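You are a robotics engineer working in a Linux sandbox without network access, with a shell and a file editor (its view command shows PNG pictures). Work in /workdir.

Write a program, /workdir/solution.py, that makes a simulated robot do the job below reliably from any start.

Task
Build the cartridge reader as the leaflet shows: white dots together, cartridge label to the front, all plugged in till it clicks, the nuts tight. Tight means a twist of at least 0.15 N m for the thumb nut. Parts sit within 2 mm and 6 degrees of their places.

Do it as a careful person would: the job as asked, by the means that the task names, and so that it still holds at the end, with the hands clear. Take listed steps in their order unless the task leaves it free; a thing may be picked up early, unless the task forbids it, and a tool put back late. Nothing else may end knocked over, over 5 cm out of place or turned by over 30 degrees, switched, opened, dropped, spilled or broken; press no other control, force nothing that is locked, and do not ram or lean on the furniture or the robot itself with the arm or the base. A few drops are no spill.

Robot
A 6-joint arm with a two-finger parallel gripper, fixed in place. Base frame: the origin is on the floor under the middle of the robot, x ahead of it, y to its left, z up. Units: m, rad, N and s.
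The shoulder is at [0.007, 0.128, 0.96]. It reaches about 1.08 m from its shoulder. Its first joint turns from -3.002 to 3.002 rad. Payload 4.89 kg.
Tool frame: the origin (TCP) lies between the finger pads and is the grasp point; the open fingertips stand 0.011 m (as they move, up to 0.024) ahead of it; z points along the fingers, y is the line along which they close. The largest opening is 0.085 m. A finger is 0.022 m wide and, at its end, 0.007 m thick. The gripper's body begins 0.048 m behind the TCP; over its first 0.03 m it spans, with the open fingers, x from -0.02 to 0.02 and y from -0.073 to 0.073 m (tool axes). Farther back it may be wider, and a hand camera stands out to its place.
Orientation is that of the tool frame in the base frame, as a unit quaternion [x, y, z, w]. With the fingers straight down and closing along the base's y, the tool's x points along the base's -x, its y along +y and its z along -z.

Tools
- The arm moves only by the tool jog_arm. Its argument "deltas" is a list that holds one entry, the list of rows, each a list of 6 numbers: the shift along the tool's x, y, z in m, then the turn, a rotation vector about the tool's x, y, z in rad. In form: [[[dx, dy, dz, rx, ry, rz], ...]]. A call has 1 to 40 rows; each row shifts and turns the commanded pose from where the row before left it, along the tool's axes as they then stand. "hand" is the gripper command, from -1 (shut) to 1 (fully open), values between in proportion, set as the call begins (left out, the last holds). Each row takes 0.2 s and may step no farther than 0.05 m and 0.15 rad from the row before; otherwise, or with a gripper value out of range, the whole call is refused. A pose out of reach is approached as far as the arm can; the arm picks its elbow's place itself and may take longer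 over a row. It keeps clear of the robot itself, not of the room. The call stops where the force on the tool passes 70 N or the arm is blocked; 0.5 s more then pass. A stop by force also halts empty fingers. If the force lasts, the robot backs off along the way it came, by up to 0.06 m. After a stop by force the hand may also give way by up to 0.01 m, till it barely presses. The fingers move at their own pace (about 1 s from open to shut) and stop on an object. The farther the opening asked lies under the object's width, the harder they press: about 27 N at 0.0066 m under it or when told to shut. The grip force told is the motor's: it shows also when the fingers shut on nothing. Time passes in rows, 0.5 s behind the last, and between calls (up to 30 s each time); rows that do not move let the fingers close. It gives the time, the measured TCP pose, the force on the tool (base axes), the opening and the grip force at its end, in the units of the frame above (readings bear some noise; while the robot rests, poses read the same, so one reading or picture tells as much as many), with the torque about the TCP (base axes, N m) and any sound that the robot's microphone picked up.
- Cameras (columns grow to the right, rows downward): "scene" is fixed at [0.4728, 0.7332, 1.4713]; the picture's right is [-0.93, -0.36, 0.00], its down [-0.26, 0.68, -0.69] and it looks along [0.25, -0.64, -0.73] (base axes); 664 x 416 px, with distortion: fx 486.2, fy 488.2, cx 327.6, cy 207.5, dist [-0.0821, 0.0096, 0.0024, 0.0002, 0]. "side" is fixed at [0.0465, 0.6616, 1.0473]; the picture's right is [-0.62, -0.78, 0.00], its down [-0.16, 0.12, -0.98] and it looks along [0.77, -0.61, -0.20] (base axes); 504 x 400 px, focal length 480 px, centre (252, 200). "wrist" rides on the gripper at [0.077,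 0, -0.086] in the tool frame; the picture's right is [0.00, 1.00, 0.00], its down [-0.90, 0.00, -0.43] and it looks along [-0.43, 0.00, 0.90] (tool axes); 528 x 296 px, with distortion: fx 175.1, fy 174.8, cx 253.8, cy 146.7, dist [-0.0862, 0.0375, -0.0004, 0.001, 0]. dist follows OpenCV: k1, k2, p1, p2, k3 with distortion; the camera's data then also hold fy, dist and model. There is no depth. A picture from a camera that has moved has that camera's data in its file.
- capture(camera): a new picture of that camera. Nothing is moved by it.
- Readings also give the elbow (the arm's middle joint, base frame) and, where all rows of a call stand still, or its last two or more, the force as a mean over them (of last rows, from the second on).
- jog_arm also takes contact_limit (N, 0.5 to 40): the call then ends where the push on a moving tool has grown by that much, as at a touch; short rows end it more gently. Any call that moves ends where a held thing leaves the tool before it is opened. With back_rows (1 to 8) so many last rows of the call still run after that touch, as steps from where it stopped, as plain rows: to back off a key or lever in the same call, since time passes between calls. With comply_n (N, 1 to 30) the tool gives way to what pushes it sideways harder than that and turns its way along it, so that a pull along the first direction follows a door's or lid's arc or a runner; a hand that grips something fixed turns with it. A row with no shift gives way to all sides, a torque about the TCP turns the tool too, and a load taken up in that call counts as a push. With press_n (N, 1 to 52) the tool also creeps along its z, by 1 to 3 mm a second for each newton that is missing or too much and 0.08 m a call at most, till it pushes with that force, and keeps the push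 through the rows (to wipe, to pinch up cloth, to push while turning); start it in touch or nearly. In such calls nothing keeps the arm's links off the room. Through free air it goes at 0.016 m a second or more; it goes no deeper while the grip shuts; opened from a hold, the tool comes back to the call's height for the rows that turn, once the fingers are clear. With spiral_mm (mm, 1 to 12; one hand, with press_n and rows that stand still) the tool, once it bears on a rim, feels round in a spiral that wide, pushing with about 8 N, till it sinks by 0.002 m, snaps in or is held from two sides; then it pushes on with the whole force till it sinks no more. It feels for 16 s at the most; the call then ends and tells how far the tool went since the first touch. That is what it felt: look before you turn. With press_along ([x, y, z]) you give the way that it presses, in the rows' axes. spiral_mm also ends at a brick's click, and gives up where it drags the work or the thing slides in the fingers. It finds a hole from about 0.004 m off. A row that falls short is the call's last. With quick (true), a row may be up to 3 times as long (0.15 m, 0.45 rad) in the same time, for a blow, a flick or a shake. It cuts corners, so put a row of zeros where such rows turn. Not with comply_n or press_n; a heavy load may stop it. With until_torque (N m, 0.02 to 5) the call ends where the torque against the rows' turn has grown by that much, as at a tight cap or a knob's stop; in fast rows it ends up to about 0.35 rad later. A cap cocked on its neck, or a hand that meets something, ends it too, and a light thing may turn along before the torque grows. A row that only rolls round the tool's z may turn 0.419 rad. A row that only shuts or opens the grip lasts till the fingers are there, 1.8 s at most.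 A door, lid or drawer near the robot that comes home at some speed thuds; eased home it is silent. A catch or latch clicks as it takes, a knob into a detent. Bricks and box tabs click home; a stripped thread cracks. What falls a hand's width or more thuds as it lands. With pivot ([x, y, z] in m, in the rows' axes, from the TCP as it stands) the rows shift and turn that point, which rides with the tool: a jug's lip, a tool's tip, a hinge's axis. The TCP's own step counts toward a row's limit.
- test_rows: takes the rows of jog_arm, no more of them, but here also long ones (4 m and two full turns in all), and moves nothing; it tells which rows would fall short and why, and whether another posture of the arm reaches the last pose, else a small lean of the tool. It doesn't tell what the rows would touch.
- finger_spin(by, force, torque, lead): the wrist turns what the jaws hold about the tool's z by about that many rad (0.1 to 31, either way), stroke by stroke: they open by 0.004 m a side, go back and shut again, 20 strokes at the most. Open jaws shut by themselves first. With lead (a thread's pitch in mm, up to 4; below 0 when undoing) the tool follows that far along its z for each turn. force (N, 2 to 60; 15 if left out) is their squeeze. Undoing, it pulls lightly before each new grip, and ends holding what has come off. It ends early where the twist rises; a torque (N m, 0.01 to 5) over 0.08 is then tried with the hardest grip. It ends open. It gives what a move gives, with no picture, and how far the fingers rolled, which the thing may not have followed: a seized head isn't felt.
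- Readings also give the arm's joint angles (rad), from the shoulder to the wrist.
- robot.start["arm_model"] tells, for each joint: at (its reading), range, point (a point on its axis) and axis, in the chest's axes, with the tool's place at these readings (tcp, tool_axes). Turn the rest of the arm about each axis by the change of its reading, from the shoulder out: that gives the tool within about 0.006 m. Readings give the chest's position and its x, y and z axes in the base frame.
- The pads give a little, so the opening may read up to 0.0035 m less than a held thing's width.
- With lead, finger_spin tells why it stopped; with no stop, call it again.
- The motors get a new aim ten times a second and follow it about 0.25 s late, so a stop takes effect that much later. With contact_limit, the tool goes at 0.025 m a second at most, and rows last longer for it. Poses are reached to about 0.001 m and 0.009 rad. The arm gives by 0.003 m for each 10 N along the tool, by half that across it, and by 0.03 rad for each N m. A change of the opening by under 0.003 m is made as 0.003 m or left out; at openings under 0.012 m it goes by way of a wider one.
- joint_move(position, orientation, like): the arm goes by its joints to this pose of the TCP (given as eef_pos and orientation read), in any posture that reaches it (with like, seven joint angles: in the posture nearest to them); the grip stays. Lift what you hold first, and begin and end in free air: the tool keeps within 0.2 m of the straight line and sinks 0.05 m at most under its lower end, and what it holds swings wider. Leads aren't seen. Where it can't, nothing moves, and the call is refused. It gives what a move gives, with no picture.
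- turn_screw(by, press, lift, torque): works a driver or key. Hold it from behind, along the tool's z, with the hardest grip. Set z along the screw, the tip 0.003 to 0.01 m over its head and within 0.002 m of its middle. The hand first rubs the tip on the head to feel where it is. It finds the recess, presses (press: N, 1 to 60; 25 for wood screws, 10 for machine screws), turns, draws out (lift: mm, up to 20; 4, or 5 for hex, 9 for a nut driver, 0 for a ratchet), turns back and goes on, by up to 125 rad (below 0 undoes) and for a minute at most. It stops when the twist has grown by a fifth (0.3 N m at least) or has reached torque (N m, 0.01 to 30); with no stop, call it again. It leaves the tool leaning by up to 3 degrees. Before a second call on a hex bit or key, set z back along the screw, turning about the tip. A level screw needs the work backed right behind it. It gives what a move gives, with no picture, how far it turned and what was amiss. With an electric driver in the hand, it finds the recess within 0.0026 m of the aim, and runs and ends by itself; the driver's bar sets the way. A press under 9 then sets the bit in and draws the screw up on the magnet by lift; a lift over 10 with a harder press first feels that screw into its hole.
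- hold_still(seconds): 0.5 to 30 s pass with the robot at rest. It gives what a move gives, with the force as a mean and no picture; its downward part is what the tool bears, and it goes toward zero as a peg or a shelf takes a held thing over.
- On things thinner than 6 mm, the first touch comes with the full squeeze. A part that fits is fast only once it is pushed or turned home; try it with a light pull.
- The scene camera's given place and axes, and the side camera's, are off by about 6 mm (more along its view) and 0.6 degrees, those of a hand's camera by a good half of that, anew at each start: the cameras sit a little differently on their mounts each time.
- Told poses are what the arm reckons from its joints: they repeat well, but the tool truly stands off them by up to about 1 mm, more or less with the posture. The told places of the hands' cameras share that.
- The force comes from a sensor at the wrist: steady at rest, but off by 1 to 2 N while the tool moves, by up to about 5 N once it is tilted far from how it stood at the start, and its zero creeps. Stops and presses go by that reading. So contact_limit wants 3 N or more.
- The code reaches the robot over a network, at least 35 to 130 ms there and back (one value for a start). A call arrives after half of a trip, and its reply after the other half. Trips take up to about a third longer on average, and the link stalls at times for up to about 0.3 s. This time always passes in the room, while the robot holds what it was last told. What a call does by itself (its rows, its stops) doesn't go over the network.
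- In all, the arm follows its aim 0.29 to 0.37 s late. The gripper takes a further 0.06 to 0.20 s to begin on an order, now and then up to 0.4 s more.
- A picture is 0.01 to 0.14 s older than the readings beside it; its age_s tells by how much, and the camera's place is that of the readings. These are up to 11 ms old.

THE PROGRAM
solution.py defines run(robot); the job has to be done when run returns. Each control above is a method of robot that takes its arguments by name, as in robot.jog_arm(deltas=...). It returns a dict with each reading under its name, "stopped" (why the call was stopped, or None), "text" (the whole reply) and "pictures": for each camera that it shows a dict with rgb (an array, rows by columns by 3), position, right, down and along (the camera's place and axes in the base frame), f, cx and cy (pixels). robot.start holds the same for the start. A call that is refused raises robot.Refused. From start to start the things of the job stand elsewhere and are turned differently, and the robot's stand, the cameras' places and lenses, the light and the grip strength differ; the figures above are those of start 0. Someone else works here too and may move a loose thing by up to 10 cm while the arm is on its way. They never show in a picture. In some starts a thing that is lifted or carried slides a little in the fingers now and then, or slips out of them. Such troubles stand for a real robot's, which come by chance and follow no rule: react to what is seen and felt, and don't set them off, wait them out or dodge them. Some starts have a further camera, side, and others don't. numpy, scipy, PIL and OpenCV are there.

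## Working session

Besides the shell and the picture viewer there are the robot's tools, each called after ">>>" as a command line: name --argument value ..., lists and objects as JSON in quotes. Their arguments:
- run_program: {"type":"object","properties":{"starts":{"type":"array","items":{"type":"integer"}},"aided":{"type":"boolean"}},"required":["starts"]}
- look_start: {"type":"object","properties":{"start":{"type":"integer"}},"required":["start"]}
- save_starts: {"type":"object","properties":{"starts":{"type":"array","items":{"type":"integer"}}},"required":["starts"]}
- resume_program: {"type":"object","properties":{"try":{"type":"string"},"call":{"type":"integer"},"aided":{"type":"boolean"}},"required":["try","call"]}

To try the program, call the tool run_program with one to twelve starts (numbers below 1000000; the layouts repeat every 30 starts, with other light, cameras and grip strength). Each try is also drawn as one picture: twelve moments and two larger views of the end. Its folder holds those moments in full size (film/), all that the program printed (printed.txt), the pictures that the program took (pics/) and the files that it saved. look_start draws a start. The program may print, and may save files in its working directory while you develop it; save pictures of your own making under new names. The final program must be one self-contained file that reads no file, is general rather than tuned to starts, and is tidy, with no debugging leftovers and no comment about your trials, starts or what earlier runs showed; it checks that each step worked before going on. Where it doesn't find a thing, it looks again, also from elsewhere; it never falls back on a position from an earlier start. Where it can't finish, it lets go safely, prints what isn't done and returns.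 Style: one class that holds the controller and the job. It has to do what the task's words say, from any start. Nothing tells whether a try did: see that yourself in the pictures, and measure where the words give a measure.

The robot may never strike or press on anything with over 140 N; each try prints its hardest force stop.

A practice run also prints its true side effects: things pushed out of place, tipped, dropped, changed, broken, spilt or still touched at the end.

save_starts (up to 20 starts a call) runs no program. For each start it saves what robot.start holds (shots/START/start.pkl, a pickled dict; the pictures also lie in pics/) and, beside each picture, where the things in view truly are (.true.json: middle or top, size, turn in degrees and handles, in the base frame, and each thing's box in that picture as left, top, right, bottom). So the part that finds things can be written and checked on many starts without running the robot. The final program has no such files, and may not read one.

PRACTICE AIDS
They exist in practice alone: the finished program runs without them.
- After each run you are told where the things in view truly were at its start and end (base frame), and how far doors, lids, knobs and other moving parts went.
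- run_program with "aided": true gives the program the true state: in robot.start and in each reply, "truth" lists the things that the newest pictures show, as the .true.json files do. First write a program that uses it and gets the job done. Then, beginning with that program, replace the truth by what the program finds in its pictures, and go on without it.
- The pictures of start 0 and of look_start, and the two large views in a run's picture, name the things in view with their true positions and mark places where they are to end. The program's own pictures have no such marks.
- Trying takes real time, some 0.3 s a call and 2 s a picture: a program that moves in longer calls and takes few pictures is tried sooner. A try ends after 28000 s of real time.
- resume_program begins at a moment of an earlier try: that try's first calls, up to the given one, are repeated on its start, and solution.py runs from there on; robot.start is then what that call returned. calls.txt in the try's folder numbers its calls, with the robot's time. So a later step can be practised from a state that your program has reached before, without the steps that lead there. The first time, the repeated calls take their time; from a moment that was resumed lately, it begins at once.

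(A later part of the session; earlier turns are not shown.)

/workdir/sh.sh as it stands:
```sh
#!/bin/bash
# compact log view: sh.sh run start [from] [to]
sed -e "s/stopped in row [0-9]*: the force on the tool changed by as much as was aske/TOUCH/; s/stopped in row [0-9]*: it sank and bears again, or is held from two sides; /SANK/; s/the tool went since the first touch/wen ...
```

View /workdir/v/a.png

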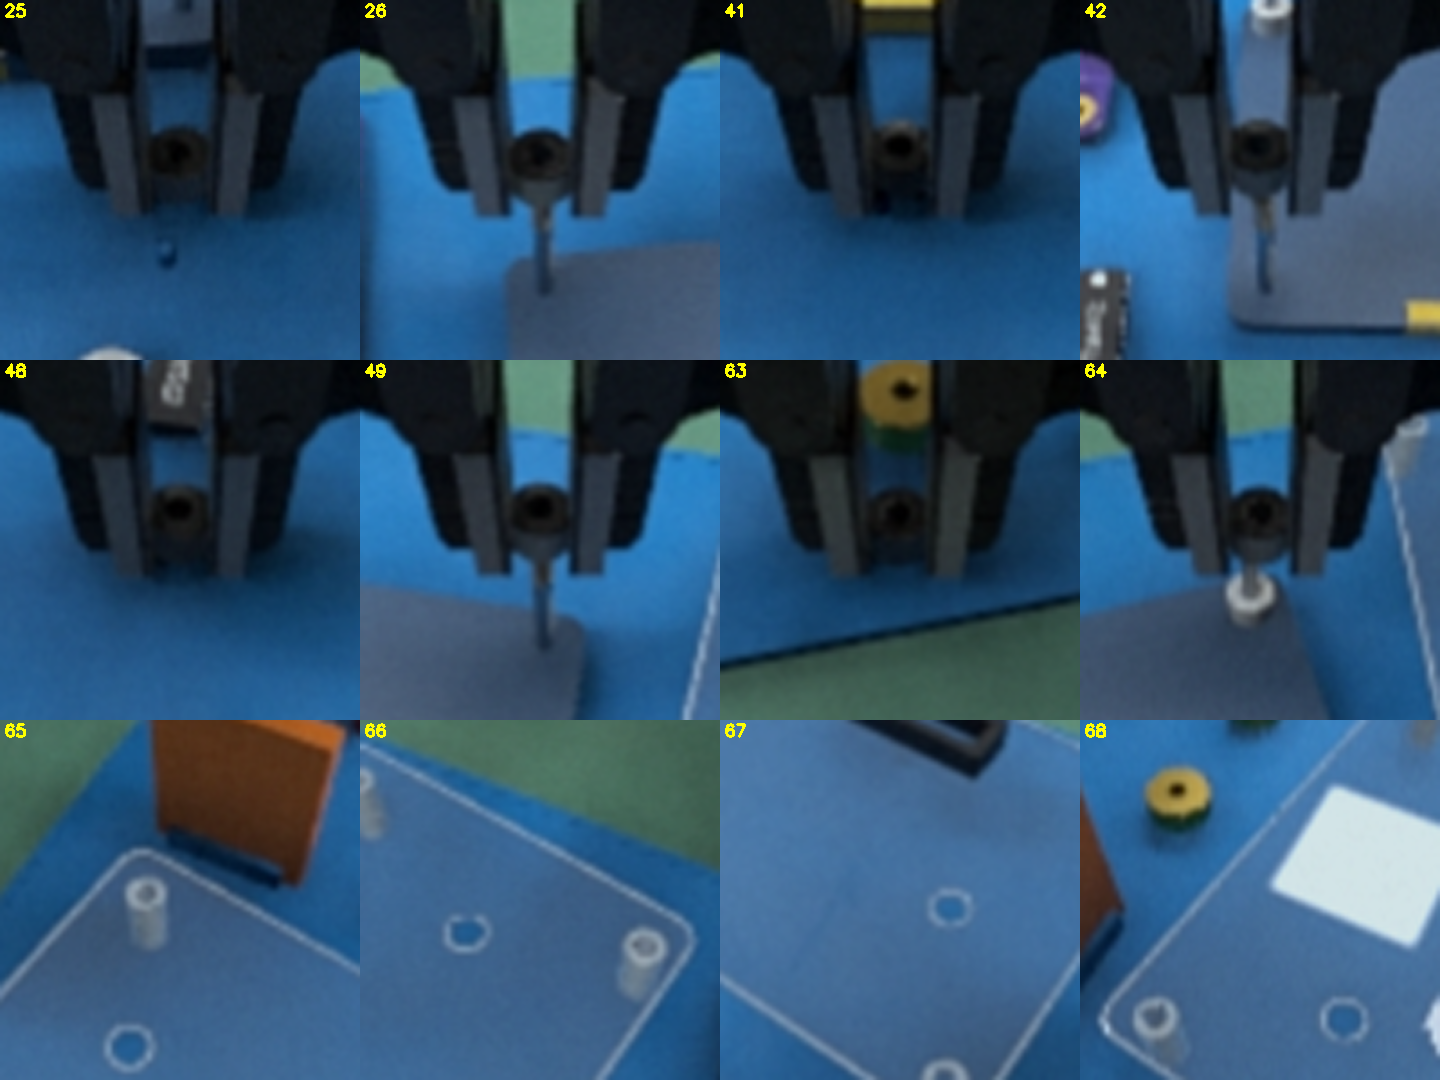

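```bash
cd /workdir && for s in 1 2 7 23; do echo "#### $s"; ./sh.sh 020 $s | grep -v -e hold -e " done " -e gripped -e slide -e "free spacer.*true tilt [0-2]$" -e "found spacer.*true tilt [0-2]$" -e "^== " -e "touch spacer" -e "spiral spacer"| cut -c1-170| head -42; done
```

```text
#### 1
2 p2 survey
eye [-4.78 2.95 3.72 0.02 0. 0.27 -0.71 -1. 0.07] base [735.5 36.9 744.2] yaw 0.06 cover True
 80 #60 {lim: 4} [788.4 113. 826.3] [0.1, 0.3, 0.7] w13.2 ['TOUCH']
 87 #61 {P: 8, sp: 5} [787.8 111.2 779.7] [0.5, 0.2, 1.7] w12.8 ['went: [-0.0008, -0.0017, -0.0465]', 'SANK']
 122 #87 {lim: 4} [683.3 111.8 828.6] [0.2, -0.7, -0.5] w12.8 ['TOUCH']
 131 #88 {P: 8, sp: 5} [682.7 110.1 783.1] [0.4, 1.9, 0.8] w12.8 ['went: [-0.0004, -0.0014, 0.0001]', 'SANK']
147 p37 free spacer [572. 108.1 748. ] yaw 179.4 tilt 31.2 | err [1. 1.1 0. ] yaw 0 true tilt 32
147 p37 found spacer [572. 108.1 748. ] yaw 179.4 tilt 31.2 | err [1. 1.1 0. ] yaw 0 true tilt 32
 166 #112 {lim: 4} [623.6 107.1 773.1] [0.4, -0.7, -1.4] w12.8 ['TOUCH']
166 p39 set down spacer [616.6 107.9 750.9] yaw -92.6 tilt 16.2 | err [45.6 -0.1 2.9] yaw 0 true tilt 32
 204 #138 {lim: 4} [787.8 -38.4 799.3] [-0.1, -1.0, -0.9] w12.0 ['TOUCH']
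 211 #139 {P: 8, sp: 5} [787. -39. 778.8] [1.7, -0.4, 0.2] w12.0 ['went: [-0.0008, -0.0007, -0.0002]', 'SANK']
227 p50 free spacer [ 569. -115.2 747.1] yaw -0.0 tilt 17.6 | err [1. 0.8 0.1] yaw 0 true tilt 20
227 p50 found spacer [ 569. -115.2 747.1] yaw -0.0 tilt 17.6 | err [1. 0.8 0.1] yaw 0 true tilt 20
247 p52 set down spacer [614. -57.3 749.5] yaw -109.7 tilt 2.6 | err [45. 58.7 2.5] yaw 0 true tilt 22
298 p63 found board [800.4 251.6 779.5] yaw 0.0 tilt 0.1 | err [0.4 0.6 8.5] yaw 0 true tilt 0
302 p64 not seen board [800.4 251.6 779.5] yaw 0.0 tilt 0.1 | err [0.4 0.6 8.5] yaw 0 true tilt 0
The board has to be fetched again: the grip missed it.
319 p68 found board [800.8 251.8 779.7] yaw 0.1 tilt 0.1 | err [-0.2 0.8 8.7] yaw 0 true tilt 0
327 p69 not seen board [800.8 251.8 779.7] yaw 0.1 tilt 0.1 | err [-0.2 0.8 8.7] yaw 0 true tilt 0
The board has to be fetched again: the grip missed it.
344 p73 found board [800.9 251.9 779.5] yaw 0.0 tilt 0.1 | err [-0.1 0.9 8.5] yaw 0 true tilt 0
352 p74 not seen board [800.9 251.9 779.5] yaw 0.0 tilt 0.1 | err [-0.1 0.9 8.5] yaw 0 true tilt 0
The board has to be fetched again: the grip missed it.
368 p78 found board [800.9 252. 779.4] yaw 0.0 tilt 0.1 | err [-0.1 1. 8.4] yaw 0 true tilt 0
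376 p79 not seen board [800.9 252. 779.4] yaw 0.0 tilt 0.1 | err [-0.1 1. 8.4] yaw 0 true tilt 0
The board has to be fetched again: the fingers met something.
391 p83 found board [800.9 251.7 779.5] yaw 0.0 tilt 0.1 | err [-0.1 0.7 8.5] yaw 0 true tilt 0
399 p84 not seen board [800.9 251.7 779.5] yaw 0.0 tilt 0.1 | err [-0.1 0.7 8.5] yaw 0 true tilt 0
The board has to be fetched again: the fingers met something.
414 p88 found board [800.9 251.8 779.6] yaw 0.0 tilt 0.1 | err [-0.1 0.8 8.6] yaw 0 true tilt 0
422 p89 not seen board [800.9 251.8 779.6] yaw 0.0 tilt 0.1 | err [-0.1 0.8 8.6] yaw 0 true tilt 0
The board has to be fetched again: the fingers met something.
Not finished: the board couldn't be put in its place.
#### 2
2 p2 survey
eye [ 4.93 -0.93 4.02 -0.08 0.24 -0.43 -0.5 -0.88 -0.13] base [685.2 35.5 743.1] yaw 0.00 cover True
 84 #60 {lim: 4} [737.2 110.9 778.9] [0.5, 0.7, 0.7] w11.9 ['stopped in row 12: the force on the tool changed by as much as was ask']
The spacer has to be fetched again: the grip missed it.
 151 #110 {lim: 4} [634.3 111. 823. ] [0.7, 0.7, 1.4] w13.3 ['TOUCH']
 159 #111 {P: 8, sp: 5} [634. 114. 777.8] [0.6, 0.7, 1.7] w13.3 ['went: [-0.0002, 0.003, -0.0451]', 'SANK']
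 196 #137 {lim: 4} [736.1 -38.9 823.8] [0.0, 0.7, 0.8] w13.0 ['TOUCH']
 204 #138 {P: 8, sp: 5} [736.8 -36. 777.7] [0.1, 0.7, 1.1] w13.0 ['went: [0.0005, 0.0029, -0.0461]', 'SANK']
221 p53 free spacer [521. 1.5 746.6] yaw 179.0 tilt 25.9 | err [ 0. -0.5 -0.4] yaw 0 true tilt 28
221 p53 found spacer [521. 1.5 746.6] yaw 179.0 tilt 25.9 | err [ 0. -0.5 -0.4] yaw 0 true tilt 28
240 p55 set down spacer [565.3 1.4 749.2] yaw -105.1 tilt 10.9 | err [45.3 0.4 1.2] yaw 0 true tilt 28
 266 #178 {lim: 6} [564.4 0.1 772.1] [0.1, 0.4, 1.3] w24.5 ['stopped in row 15: the force on the tool changed by as much as was ask']
The spacer has to be fetched again: the fingers met something.
 291 #194 {lim: 6} [565. 0.4 772.1] [0.8, 0.4, 1.0] w24.5 ['stopped in row 15: the force on the tool changed by as much as was ask']
The spacer has to be fetched again: the fingers met something.
 316 #210 {lim: 6} [565.2 0.8 772.3] [0.6, 0.6, 1.8] w24.8 ['stopped in row 15: the force on the tool changed by as much as was ask']
The spacer has to be fetched again: the fingers met something.
 341 #226 {lim: 6} [565.2 0.8 772.4] [0.4, 0.8, 1.9] w24.8 ['stopped in row 15: the force on the tool changed by as much as was ask']
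The spacer has to be fetched again: the fingers met something.
 366 #242 {lim: 6} [564.9 0.7 772.3] [0.8, 0.6, 2.1] w24.8 ['stopped in row 15: the force on the tool changed by as much as was ask']
The spacer has to be fetched again: the fingers met something.
 390 #258 {lim: 6} [565.2 0.5 772.4] [0.2, 0.7, 2.0] w24.8 ['stopped in row 15: the force on the tool changed by as much as was ask']
The spacer has to be fetched again: the fingers met something.
Not finished: the spacer couldn't be put in its place.
#### 7
2 p2 survey
eye [-2.68 -0.52 6.58 -0.17 0.42 -0.48 -0.96 -0.98 0.18] base [685.6 135.6 743.8] yaw 0.49 cover True
 79 #60 {lim: 4} [735.7 211.4 825.4] [0.2, 1.0, 1.7] w12.4 ['TOUCH']
 86 #61 {P: 8, sp: 5} [736.6 211.1 778.9] [-0.6, 1.0, 2.3] w12.4 ['went: [0.0012, -0.0002, -0.0465]', 'SANK']
 121 #87 {lim: 4} [632.7 210.6 811.6] [-0.1, 1.3, -0.1] w12.8 ['TOUCH']
 129 #88 {P: 8, sp: 5} [632.8 212. 783.4] [-0.7, -0.2, 0.9] w12.8 ['went: [-0.0001, 0.0012, 0.0001]', 'SANK']
181 p44 free spacer [516.7 224.9 745.2] yaw 5.2 tilt 87.2 | err [ 0.7 -0.1 -0.8] yaw 0 true tilt 90
181 p44 found spacer [516.7 224.9 745.2] yaw 5.2 tilt 87.2 | err [ 0.7 -0.1 -0.8] yaw 0 true tilt 90
204 p46 set down spacer [564.7 261.3 751.8] yaw 74.0 tilt 37.8 | err [48.7 36.3 5.8] yaw 0 true tilt 90
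 237 #162 {lim: 4} [634.2 59. 825.1] [-1.1, 1.4, 1.0] w12.4 ['TOUCH']
 246 #163 {P: 8, sp: 5} [632. 61.3 778.5] [-0.5, 0.9, 2.0] w12.4 ['went: [-0.002, 0.0023, -0.0465]', 'SANK']
262 p57 found board [761.7 370.8 778.8] yaw -2.5 tilt 0.1 | err [ 0.7 -0.2 7.8] yaw 1 true tilt 0
269 p58 not seen board [761.7 370.8 778.8] yaw -2.5 tilt 0.1 | err [ 0.7 -0.2 7.8] yaw 1 true tilt 0
 282 #189 {} [725.6 135.9 830. ] [-0.8, 0.2, 0.6] w0.0 ['stopped in row 2: the held thing left the tool; the commanded pose is ']
The board has to be fetched again: it slipped out of the fingers.
301 p69 survey
318 p75 survey
333 p81 survey
Not finished: the board wasn't found.
#### 23
2 p2 survey
eye [ 0.92 -2. -6.81 -0.12 0.34 0.4 -0.41 -1.06 -0.12] base [735.3 135.7 744. ] yaw -0.13 cover True
 156 #110 {lim: 4} [786.8 60.5 825.9] [0.5, 0.6, -0.4] w12.4 ['TOUCH']
 166 #111 {P: 8, sp: 5} [787.1 62. 780.5] [-0.1, -2.0, 1.0] w12.4 ['went: [0.0004, 0.0014, 0.0001]', 'SANK']
183 p44 free spacer [564. 188.8 745.4] yaw -7.6 tilt 90.3 | err [ 0. -0.2 -0.6] yaw 0 true tilt 90
183 p44 found spacer [564. 188.8 745.4] yaw -7.6 tilt 90.3 | err [ 0. -0.2 -0.6] yaw 0 true tilt 90
207 p46 set down spacer [615.8 190. 752.2] yaw 65.9 tilt 35.3 | err [51.8 1. 6.2] yaw 0 true tilt 90
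 243 #160 {lim: 4} [683.1 61.4 778.7] [0.1, 0.1, 0.8] w12.8 ['stopped in row 12: the force on the tool changed by as much as was ask']
260 p57 found board [800.1 350.8 779. ] yaw -0.1 tilt 0.1 | err [ 0.1 -0.2 8. ] yaw -0 true tilt 0
268 p58 not seen board [800.1 350.8 779. ] yaw -0.1 tilt 0.1 | err [ 0.1 -0.2 8. ] yaw -0 true tilt 0
 284 #187 {lim: 4} [774.9 136. 799.9] [-0.3, 0.4, 0.6] w16.0 ['stopped in row 10: the force on the tool changed by as much as was ask']
284 p60 touch board 7.9
 300 #188 {P: 8, sp: 3} [775.3 135.1 799.6] [-1.0, 1.2, 0.9] w16.0 ['went: [0.0004, -0.0007, -0.0004]', 'SANK']
300 p60 spiral board [ 0.9 -0.7 -7.5 -0.2 -0.3 -0. ]
 306 #189 {P: 8, sp: 3} [774. 135.3 799.5] [1.7, 1.1, 1.3] w16.0 ['went: [-0.0011, 0.0002, 0.0]', 'SANK']
306 p60 spiral board [ 0.7 0.6 -7.5 0.4 -0.4 0.1]
 319 #199 {lim: 4} [774.9 136.3 799.7] [0.4, -0.1, 0.9] w16.0 ['TOUCH']
319 p61 touch board 9.3
 332 #200 {P: 8, sp: 3} [774.9 135.5 799. ] [-1.0, 1.5, 0.5] w16.0 ['went: [-0.0003, -0.0006, -0.0004]', 'SANK']
332 p61 spiral board [ 0.5 -0.3 -8.6 0.9 -0.2 -0.4]
 350 #201 {P: 8, sp: 3} [773.6 135.7 798.4] [6.1, -3.7, 2.9] w16.3 ['went: [-0.0012, 0.0005, -0.0007]']
350 p61 spiral board [ 0.3 1. -8. 0.4 0.6 0.9]
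 361 #211 {lim: 4} [774.3 135.9 835. ] [-0.2, 0.0, 1.6] w16.0 ['TOUCH']
361 p62 touch board 44.6
 378 #212 {P: 8, sp: 3} [774.5 133.3 834. ] [1.0, 0.7, 4.5] w16.0 ['went: [0.0002, -0.0029, -0.001]']
378 p62 spiral board [ 2.8 -0.4 -43.5 0.1 -0.1 -0.9]
 395 #213 {P: 8, sp: 3} [775.2 130.3 832.9] [-1.2, 1.2, 8.1] w16.0 ['went: [0.0007, -0.0029, -0.0009]']
395 p62 spiral board [ 5.8 -1.1 -42.4 -0. 0. 0.4]
 401 #217 {} [870.9 211.5 792.6] [0.8, -0.1, 1.6] w0.0 ['stopped in row 3: the held thing left the tool; the commanded pose is ']
The board has to be fetched again: it slipped out of the fingers.
421 p71 survey
438 p77 survey
452 p83 survey
Not finished: the board wasn't found.
```

```bash
cd /workdir && ls && wc -l head.py job.py dev.py && cat head.py
```

```text
P0.npy
a.txt
b.txt
ba0.py
cam.py
cases.py
d0.npy
dev.py
devbase.py
dims.json
dims_base.json
dims_cartridge.json
dims_chip.json
dims_controller.json
dims_cover.json
dims_display.json
dims_knob.json
dims_nut.json
dims_spacer.json
ds.py
e.py
eyes.pkl
geo.py
head.py
job.py
lay.py
lg.py
lib.py
lib2.py
main.py
mk.sh
models.py
mon.py
pics
pv.py
runs
sh.sh
sheet.py
shots
solution.py
start0
t1.py
t2.py
t3.py
t4.py
t5.py
t6.py
t7.py
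t8.py
t9.py
tr.py
v
  386 head.py
  561 job.py
   62 dev.py
 1009 total
from types import SimpleNamespace

import cv2
import numpy as np
from scipy.optimize import least_squares
from scipy.spatial.transform import Rotation, Slerp

cv2.setNumThreads(1)
UP = np.array([0., 0., 1.])
STUDS = np.array([[52., 75, 0], [-52, 75, 0], [52, -75, 0], [-52, -75, 0]])
DOTS = np.array([[8., 66, 0], [-28, 66, 0], [8, 16, 0], [-30, 11, 0]])


def frame(place=(0, 0, 0), yaw=0., pitch=0., roll=0.):
    """A 4 x 4 pose from a place (mm) and three angles (degrees)."""
    pose = np.eye(4)
    pose[:3, :3] = Rotation.from_euler('ZYX', [yaw, pitch, roll], degrees=True).as_matrix()
    pose[:3, 3] = place
    return pose


def nudged(pose, step):
    """The pose shifted by step[:3] (mm) and turned by step[3:6] (degrees), along its own axes."""
    change = np.eye(4)
    change[:3, :3] = cv2.Rodrigues(np.radians(step[3:6]))[0]
    change[:3, 3] = step[:3]
    return pose @ change


def step_between(a, b):
    change = np.linalg.inv(a) @ b
    return np.r_[change[:3, 3], Rotation.from_matrix(change[:3, :3]).as_rotvec(degrees=True)]


def carry(pose, points):
    return np.asarray(points, float) @ pose[:3, :3].T + pose[:3, 3]


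def yaw_of(pose):
    return np.degrees(np.arctan2(-pose[0, 1], pose[1, 1]))


def tilt_of(pose):
    return np.degrees(np.arccos(np.clip(pose[2, 2], -1, 1)))


def wrap(angle):
    return (angle + 180) % 360 - 180


def tip_ahead(opening):
    """How far the fingertips stand ahead of the TCP."""
    return np.interp(opening, [15, 25, 35, 45, 60, 85], [24, 23.5, 22.7, 21.4, 18.4, 11.5])


def project(view, points, eye=None):
    """Pixels of points in the base frame; eye corrects the told camera."""
    eye = view.eye if eye is None else eye
    camera = nudged(view.told, eye)
    local = (np.asarray(points, float) - camera[:3, 3]) @ camera[:3, :3]
    x, y = np.moveaxis(np.clip(local[..., :2] / np.maximum(local[..., 2:], 1), -2, 2), -1, 0)
    k1, k2, p1, p2, k3 = view.dist
    r2 = x * x + y * y
    radial = 1 + r2 * (k1 + r2 * (k2 + r2 * k3))
    bent = np.stack([x * radial + 2 * p1 * x * y + p2 * (r2 + 2 * x * x),
                     y * radial + 2 * p2 * x * y + p1 * (r2 + 2 * y * y)], -1)
    return bent * view.focal * (1 + eye[8] / 100) + view.centre + eye[6:8]


def make_view(picture, tool, opening, eye, gains):
    told = np.eye(4)
    u, _, vt = np.linalg.svd(np.array([picture['right'], picture['down'], picture['along']]).T)
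    told[:3, :3], told[:3, 3] = u @ vt, np.array(picture['position']) * 1000
    view = SimpleNamespace(
        rgb=np.asarray(picture['rgb'], np.float32) * gains, told=told, tool=tool, opening=opening, eye=eye,
        focal=np.array([picture['f'], picture.get('fy', picture['f'])]),
        centre=np.array([picture['cx'], picture['cy']]), dist=picture.get('dist', np.zeros(5)))
    view.free, view.shades = unhidden(view), shades(view.rgb)
    return view


def unhidden(view):
    """The mask of the pixels that the gripper doesn't cover."""
    half, tip = view.opening / 2, tip_ahead(view.opening)
    pad = [(x, half + y, tip - z) for x in (-11, 11) for y, z in ((0, 0), (8, 0), (0, 38), (14, 38))]
    link = [(x, y, z) for x in (-18, 18) for y, z in ((half, tip - 38), (half + 28, tip - 40), (80, -55), (80, -70), (8, -55))]
    body = [(x, y, z) for x, z in ((20, -46), (-20, -46), (40, -70)) for y in (-75, 75)]
    free = np.ones(view.rgb.shape[:2], np.uint8)
    for solid in (pad, link, body):
        for side in (1, -1):
            pixels = project(view, carry(view.tool, np.array(solid) * [1, side, 1]))
            cv2.fillConvexPoly(free, cv2.convexHull(pixels.round().astype(np.int32)), 0)
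    return cv2.erode(free, np.ones((5, 5), np.uint8), borderValue=0)


def plan(view, pose, half, step):
    """The view laid onto the xy plane of pose, and where that is seen; rows go with x, columns with y."""
    n = np.round(np.broadcast_to(half, 2) / step).astype(int)
    x, y = np.mgrid[-n[0]:n[0] + 1, -n[1]:n[1] + 1] * step
    pixels = project(view, carry(pose, np.stack([x, y, 0 * x], -1))).astype(np.float32)
    return (cv2.remap(view.rgb, pixels, None, cv2.INTER_CUBIC),
            cv2.remap(view.free, pixels, None, cv2.INTER_NEAREST) > 0)


def spot_mark(view, pose, point, outer, inner, reach):
    """The pixel of a bright ring or dot that lies within reach of a point of the board, or None."""
    step, margin = .4, outer + 2
    around = pose @ frame(point)
    image, seen = plan(view, around, margin + reach, step)
    n = round(margin / step)
    radius = np.hypot(*np.mgrid[-n:n + 1, -n:n + 1]) * step
    shape = cv2.GaussianBlur(((radius < outer) & (radius >= inner)).astype(np.float32), (0, 0), 1.8)
    match = cv2.matchTemplate(image @ np.float32([1, 1, -.5]), shape, cv2.TM_CCOEFF_NORMED)
    i, j = np.unravel_index(match.argmax(), match.shape)
    if match[i, j] < .75 or not 0 < min(i, j) <= max(i, j) < len(match) - 1:
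        return None
    if seen[i:i + 2 * n, j:j + 2 * n].mean() < .95:
        return None
    peak = [k + (a - c) / (a + c - 2 * b) / 2 - len(match) // 2
            for k, (a, b, c) in ((i, match[i - 1:i + 2, j]), (j, match[i, j - 1:j + 2]))]
    return project(view, carry(around, [peak[0] * step, peak[1] * step, 0]))


def board_marks(view, pose, reach):
    marks = [(point, spot_mark(view, pose, point, 6.6, 2.5, reach)) for point in STUDS]
    if reach <= 3:
        marks += [(point, spot_mark(view, pose, point, 2.2, 0, reach)) for point in DOTS]
    return [(view, point, pixel) for point, pixel in marks if pixel is not None]


def box(x, y, at=(0, 0), corner=0):
    """The outline of a rectangle, x by y, with rounded corners if asked."""
    angles = np.radians([[a + b for b in ((0, 45, 90) if corner else (45,))] for a in (0, 90, 180, 270)])
    signs = np.array([[1, 1], [-1, 1], [-1, -1], [1, -1]])[:, None]
    arcs = corner * np.stack([np.cos(angles), np.sin(angles)], -1)
    return (signs * [x / 2 - corner, y / 2 - corner] + arcs).reshape(-1, 2) + at


def disc(diameter, at=(0, 0)):
    angles = np.linspace(0, 2 * np.pi, 16 if diameter > 6 else 10, endpoint=False)
    return np.c_[np.cos(angles), np.sin(angles)] * diameter / 2 * (1 + 3.3 / len(angles) ** 2) + at


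def corners(solid):
    outline, low, high = solid[:3]
    return np.r_[np.c_[outline, np.full(len(outline), low)], np.c_[outline, np.full(len(outline), high)]]


def coverage(grid, polygons):
    """How much of each pixel lies inside all of the convex polygons."""
    lines = []
    for polygon in polygons:
        hull = cv2.convexHull(polygon.astype(np.float32))[:, 0]
        edge = np.roll(hull, -1, 0) - hull
        normal = edge[:, ::-1] * np.float32([-1, 1]) / (np.hypot(*edge.T)[:, None] + 1e-9)
        lines.append(np.c_[normal, -(normal * hull).sum(1)])
    return np.clip((np.concatenate(lines) @ grid).min(0) + .5, 0, 1)


def faces(grid, solids, to_pixels, height):
    """Each pixel's share of the background and of each solid's side and end, seen from that height."""
    shares = np.zeros((1 + 2 * len(solids), grid.shape[1]), np.float32)
    shares[0] = 1
    for k, solid in enumerate(solids):
        low, high = solid[1:3]
        bottom, top = np.split(to_pixels(corners(solid)), 2)
        if high > low:
            layers = [[np.r_[bottom, top]], [top] if height > high else [bottom] if height < low else []]
        elif height < low:
            layers = []
        else:
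            layers = [[bottom], [bottom, top]] if high < low else [[], [top]]
        for index, polygons in enumerate(layers, 1 + 2 * k):
            if polygons:
                cover = coverage(grid, polygons)
                shares[:index] *= 1 - cover
                shares[index] = cover
    return shares


def smooth(images, sigma):
    return np.array([cv2.GaussianBlur(image, (0, 0), sigma) for image in images])


def patches_of(views, solids, pose):
    """The parts of the views around a model, with each pixel's place in an ideal camera."""
    points = carry(pose, np.concatenate([corners(solid) for solid in solids]))
    patches = []
    for view in views:
        pixels = project(view, points)
        left, top = np.maximum(pixels.min(0) - 8, 0).astype(int)
        right, bottom = np.minimum(pixels.max(0) + 9, view.free.shape[::-1]).astype(int)
        if min(right - left, bottom - top) < 12:
            continue
        focal, centre = view.focal * (1 + view.eye[8] / 100), view.centre + view.eye[6:8]
        lens = np.array([[focal[0], 0, centre[0]], [0, focal[1], centre[1]], [0, 0, 1]])
        raw = np.mgrid[top:bottom, left:right][::-1].reshape(2, -1).T.astype(np.float32)
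        ideal = cv2.undistortPoints(raw[:, None], lens, view.dist)[:, 0] * focal[0]
        patches.append(SimpleNamespace(
            rgb=view.rgb[top:bottom, left:right].transpose(2, 0, 1).copy(), free=view.free[top:bottom, left:right],
            grid=np.float32([*ideal.T, np.ones(len(ideal))]), focal=focal[0], camera=nudged(view.told, view.eye)))
    return patches


def render(patch, solids, pose):
    local = np.linalg.inv(patch.camera) @ pose

    def to_pixels(points):
        points = carry(local, points)
        return points[:, :2] / points[:, 2:] * patch.focal

    height = np.linalg.inv(local)[2, 3]
    return faces(patch.grid, solids, to_pixels, height).reshape(-1, *patch.free.shape)


def paint(patch, image, shares):
    """The colours, slowly varying over each face, that explain the image best."""
    flat, free = shares.reshape(len(shares), -1), patch.free.ravel()
    pixels = image.reshape(3, -1).T
    colours = np.linalg.solve((flat * free) @ flat.T + .1 * np.eye(len(flat)),
                              (flat * free) @ pixels + .1 * pixels.mean(0)).astype(np.float32)
    rest = image - (colours.T @ flat).reshape(image.shape)
    fields = np.broadcast_to(colours[:, :, None, None], (len(flat), *image.shape)).copy()
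    for field, share in zip(fields, shares):
        pure = np.float32(share > .93) * patch.free
        if pure.sum() > 30:
            local = smooth([*(rest * pure), pure], 2.5)
            field += local[:3] / (local[3] + .01)
    return fields


def fit(patches, solids, start, slack, blurs=(1.5, 1.5, 1, 1, .5, .5, 0, 0, 0, 0)):
    """The pose near start in which the model explains the patches best, and the misfit that is left.

    slack tells how far each of the pose's six figures is expected to be off.
    """
    slack = np.array(slack, float)
    size = max(np.abs(solid[0]).max() for solid in solids)
    probes = np.diag([.2] * 3 + [10 / size] * 3)[slack > 0]
    pose, misfit = start, 0
    for blur in blurs:
        sigma = np.hypot(.7, blur)
        stiffness = np.diag(slack[slack > 0] ** -2.)
        pull = -stiffness @ step_between(start, pose)[slack > 0]
        misfit = 0
        for patch in patches:
            image = smooth(patch.rgb, blur) if blur else patch.rgb
            sharp = render(patch, solids, pose)
            shares = smooth(sharp, sigma)
            fields = paint(patch, image, shares)
            rest = image - np.einsum('kij,kcij->cij', shares, fields)
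            changes = [render(patch, solids, nudged(pose, probe)) - sharp for probe in probes]
            slopes = np.array([smooth(np.einsum('kij,kcij->cij', change, fields), sigma).ravel() / probe.sum()
                               for change, probe in zip(changes, probes)])
            squares = (rest ** 2).sum(0)
            weights = np.tile((patch.free / (squares + 30 ** 2)).ravel(), 3) / sigma ** 2
            stiffness += (slopes * weights) @ slopes.T
            pull += (slopes * weights) @ rest.ravel()
            misfit += (patch.free * np.log1p(squares / 30 ** 2)).sum()
        step = np.zeros(6)
        step[slack > 0] = 1.4 * np.linalg.solve(stiffness, pull)
        pose = nudged(pose, step)
    return SimpleNamespace(pose=pose, misfit=misfit)


def shades(rgb):
    """Masks of the colours that tell the things apart."""
    hue, strength, value = cv2.split(cv2.cvtColor(cv2.GaussianBlur(rgb, (0, 0), .6), cv2.COLOR_RGB2HSV))

    def tint(low, high, least):
        return ((hue - low) % 360 < high - low) & (strength > least) & (value > 60)

    mat, table = tint(190, 214.5, .5), tint(125, 190, .17)
    grey = (strength * value < 55) & ~table
    dark = grey & (value < 125)
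    return dict(
        mat=mat, table=table, ground=mat | table, grey=grey, dark=dark, dim=value < 145,
        white=(strength < .33) & (value > 140) & ~table, brass=tint(30, 90, .12) | grey & (value > 215),
        clear=tint(125, 220, .1) & (value > 90) & ~dark, slate=tint(200, 235, .15) & ~mat, navy=tint(214.5, 245, .2),
        purple=tint(240, 300, .2), red=tint(-22, 12, .25), orange=tint(13, 33, .45))


def shade_plans(views, names, pose, half, step):
    """Top views of some colours' masks on the xy plane of pose, each place taken from the nearest views."""
    n = np.round(np.broadcast_to(half, 2) / step).astype(int)
    x, y = np.mgrid[-n[0]:n[0] + 1, -n[1]:n[1] + 1] * step
    points = carry(pose, np.stack([x, y, 0 * x], -1))
    sums, total = np.zeros((len(names), *x.shape)), 1e-40
    for view in views:
        pixels = project(view, points).astype(np.float32)
        weight = cv2.remap(view.free, pixels, None, cv2.INTER_NEAREST) * ((points - view.told[:3, 3]) ** 2).sum(-1) ** -4.
        sums += [cv2.remap(np.float32(view.shades[name]), pixels, None, cv2.INTER_LINEAR) * weight for name in names]
        total += weight
    return np.float32(sums / total)


def search(views, kind, middle, half, step=1.25):
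    """Places around middle that look like that kind of thing: (score, pose), best first."""
    solids = MODELS[kind]
    first = next(solid for solid in solids if solid[3])
    size = np.hypot(*first[0].T).max() + 7
    names = [*sorted({solid[3] for solid in solids if solid[3]}), 'clear' if kind in ('cover', 'cartridge') else 'ground']
    n = round(size / step)
    plans = shade_plans(views, names, frame([*middle[:2], middle[2] + first[2]]), np.add(half, n * step), step)
    yaws = [0] if kind in ROUND else np.arange(0, 360, 10 if size < 50 else 5)
    scores = []
    for yaw in yaws:
        labels = np.zeros((2 * n + 1, 2 * n + 1), np.uint8)
        for outline, _, _, name in solids:
            pixels = outline @ frame(yaw=yaw)[1::-1, :2].T / step + n
            cv2.fillConvexPoly(labels, (pixels * 16).round().astype(np.int32), names.index(name) + 1 if name else 99, shift=4)
        away = cv2.distanceTransform(np.uint8(labels == 0), cv2.DIST_L2, 3) * step
        labels[(away > 2.5) & (away < 6.5)] = len(names)
        masks = [np.float32(labels == k + 1) for k in range(len(names))]
        scores.append(np.prod([
            (cv2.matchTemplate(plan, mask / mask.sum(), cv2.TM_CCORR) + .02) ** min(1, mask.sum() * step ** 2 / 70)
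            for plan, mask in zip(plans, masks)], 0))
    best = np.max(scores, 0)
    peaks = []
    while len(peaks) < 8 and best.max() > .15:
        i, j = np.unravel_index(best.argmax(), best.shape)
        place = middle + np.r_[(np.array([i, j]) - np.array(best.shape) // 2) * step, 0]
        peaks.append((float(best[i, j]), frame(place, yaws[np.argmax([score[i, j] for score in scores])])))
        cv2.circle(best, (int(j), int(i)), round(size / step * .7), 0, -1)
    return peaks


def colour_balance(view):
    """The gains that give the mat and the table their usual colours."""
    return np.float32([150, 275, 318]) / sum(np.median(view.rgb[view.shades[name] & (view.free > 0)], 0) for name in ('mat', 'table'))


def adjust(marks, pose, slack, eye_slack=None):
    """The board's pose that fits its marks, the camera's corrections if they may vary too, and the miss in pixels."""
    eye = marks[0][0].eye

    def corrections(x):
        return eye if eye_slack is None else x[6:] * eye_slack

    def misses(x):
        board = nudged(pose, x[:6] * slack)
        return np.concatenate([project(view, carry(board, point), corrections(x)) - pixel
                               for view, point, pixel in marks] + [.15 * x])

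    start = np.zeros(6) if eye_slack is None else np.r_[np.zeros(6), eye / eye_slack]
    best = least_squares(misses, start, loss='soft_l1', f_scale=.3)
    return nudged(pose, best.x[:6] * slack), corrections(best.x), np.sqrt(np.mean(best.fun[:2 * len(marks)] ** 2))


def tube_contrast(views, cover):
    """How plainly the faintest of the clear cover's four tubes shows, were the cover in that pose."""
    contrasts = []
    for stud in STUDS:
        plans = [plan(view, cover @ frame(stud + [-40, 0, 23]), 8, 1.) for view in views]
        spreads = [image[..., 0].std() for image, seen in plans if seen.all()]
        contrasts += [np.median(spreads)] if spreads else []
    return min(contrasts, default=0)


def room_map(views, pose, half, name, step=2.):
    """Top view of where any of the views shows bare ground of that name."""
    n = round(half / step)
    x, y = np.mgrid[-n:n + 1, -n:n + 1] * step
    points = carry(pose, np.stack([x, y, 0 * x], -1))
    bare = [cv2.remap(view.shades[name] * view.free, project(view, points).astype(np.float32), None, cv2.INTER_NEAREST)
            for view in views]
    return points, np.max(bare, 0)


MODELS = dict(
    base=[(box(126, 172, corner=6), 0, 10, 'slate'), (box(6.4, 70.4, (-59, 0)), 10, 10, None)],
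    spacer=[(disc(13.2), 0, 9.8, 'white'), (disc(5.4), 9.8, 0, None)],
    board=[(box(124, 170), 7, 8.6, 'purple'), (box(17, 62, (40, 0)), 8.6, 20.6, 'grey')]
    + [(disc(13.2, stud[:2]), 8.6, 8.6, 'brass') for stud in STUDS],
    chip=[(box(16, 35), 0, 5.3, None), (box(13.4, 36.2), 4.8, 8.2, 'dark'),
          (box(4.7, 21, (0, -3.2)), 8.2, 8.2, None), (disc(4.4, (0, 14.3)), 8.2, 8.2, 'white')],
    display=[(box(25.6, 32.3), 4.5, 8.2, None), (box(27.3, 42), 8.2, 9.6, 'red'),
             (disc(4.3, (0, 17.4)), 9.6, 9.6, 'white'), (box(19.4, 32.7, (0, -2.8)), 9.6, 12.3, 'grey')],
    controller=[(box(18, 41), 1, 8.2, None), (box(18, 44.5), 8.2, 9.8, 'navy'),
                (disc(4.4, (0, 17.9)), 9.8, 9.8, 'white'), (box(8.2, 8.2, (0, .9)), 9.8, 10.3, 'dim'),
                (box(7, 8.6, (0, -18.5)), 9.8, 12.4, 'grey')],
    cover=[(box(18.6, 61.4), 25, 33.6, 'dark'), (box(11.4, 54.2), 33.6, 25.5, 'clear')],
    nut=[(disc(21.3), 3.8, 11.8, 'brass'), (disc(5.5), 11.8, 2, 'dim')],
    cartridge=[(box(8.7, 51.5), 5.5, 58, 'orange'), (box(2.8, 14.2, (-2.3, 0)), 58, 58, 'white')],
    knob=[(disc(19.7), 0, 14.5, 'red')])
ROUND = ('spacer', 'nut', 'knob')
```

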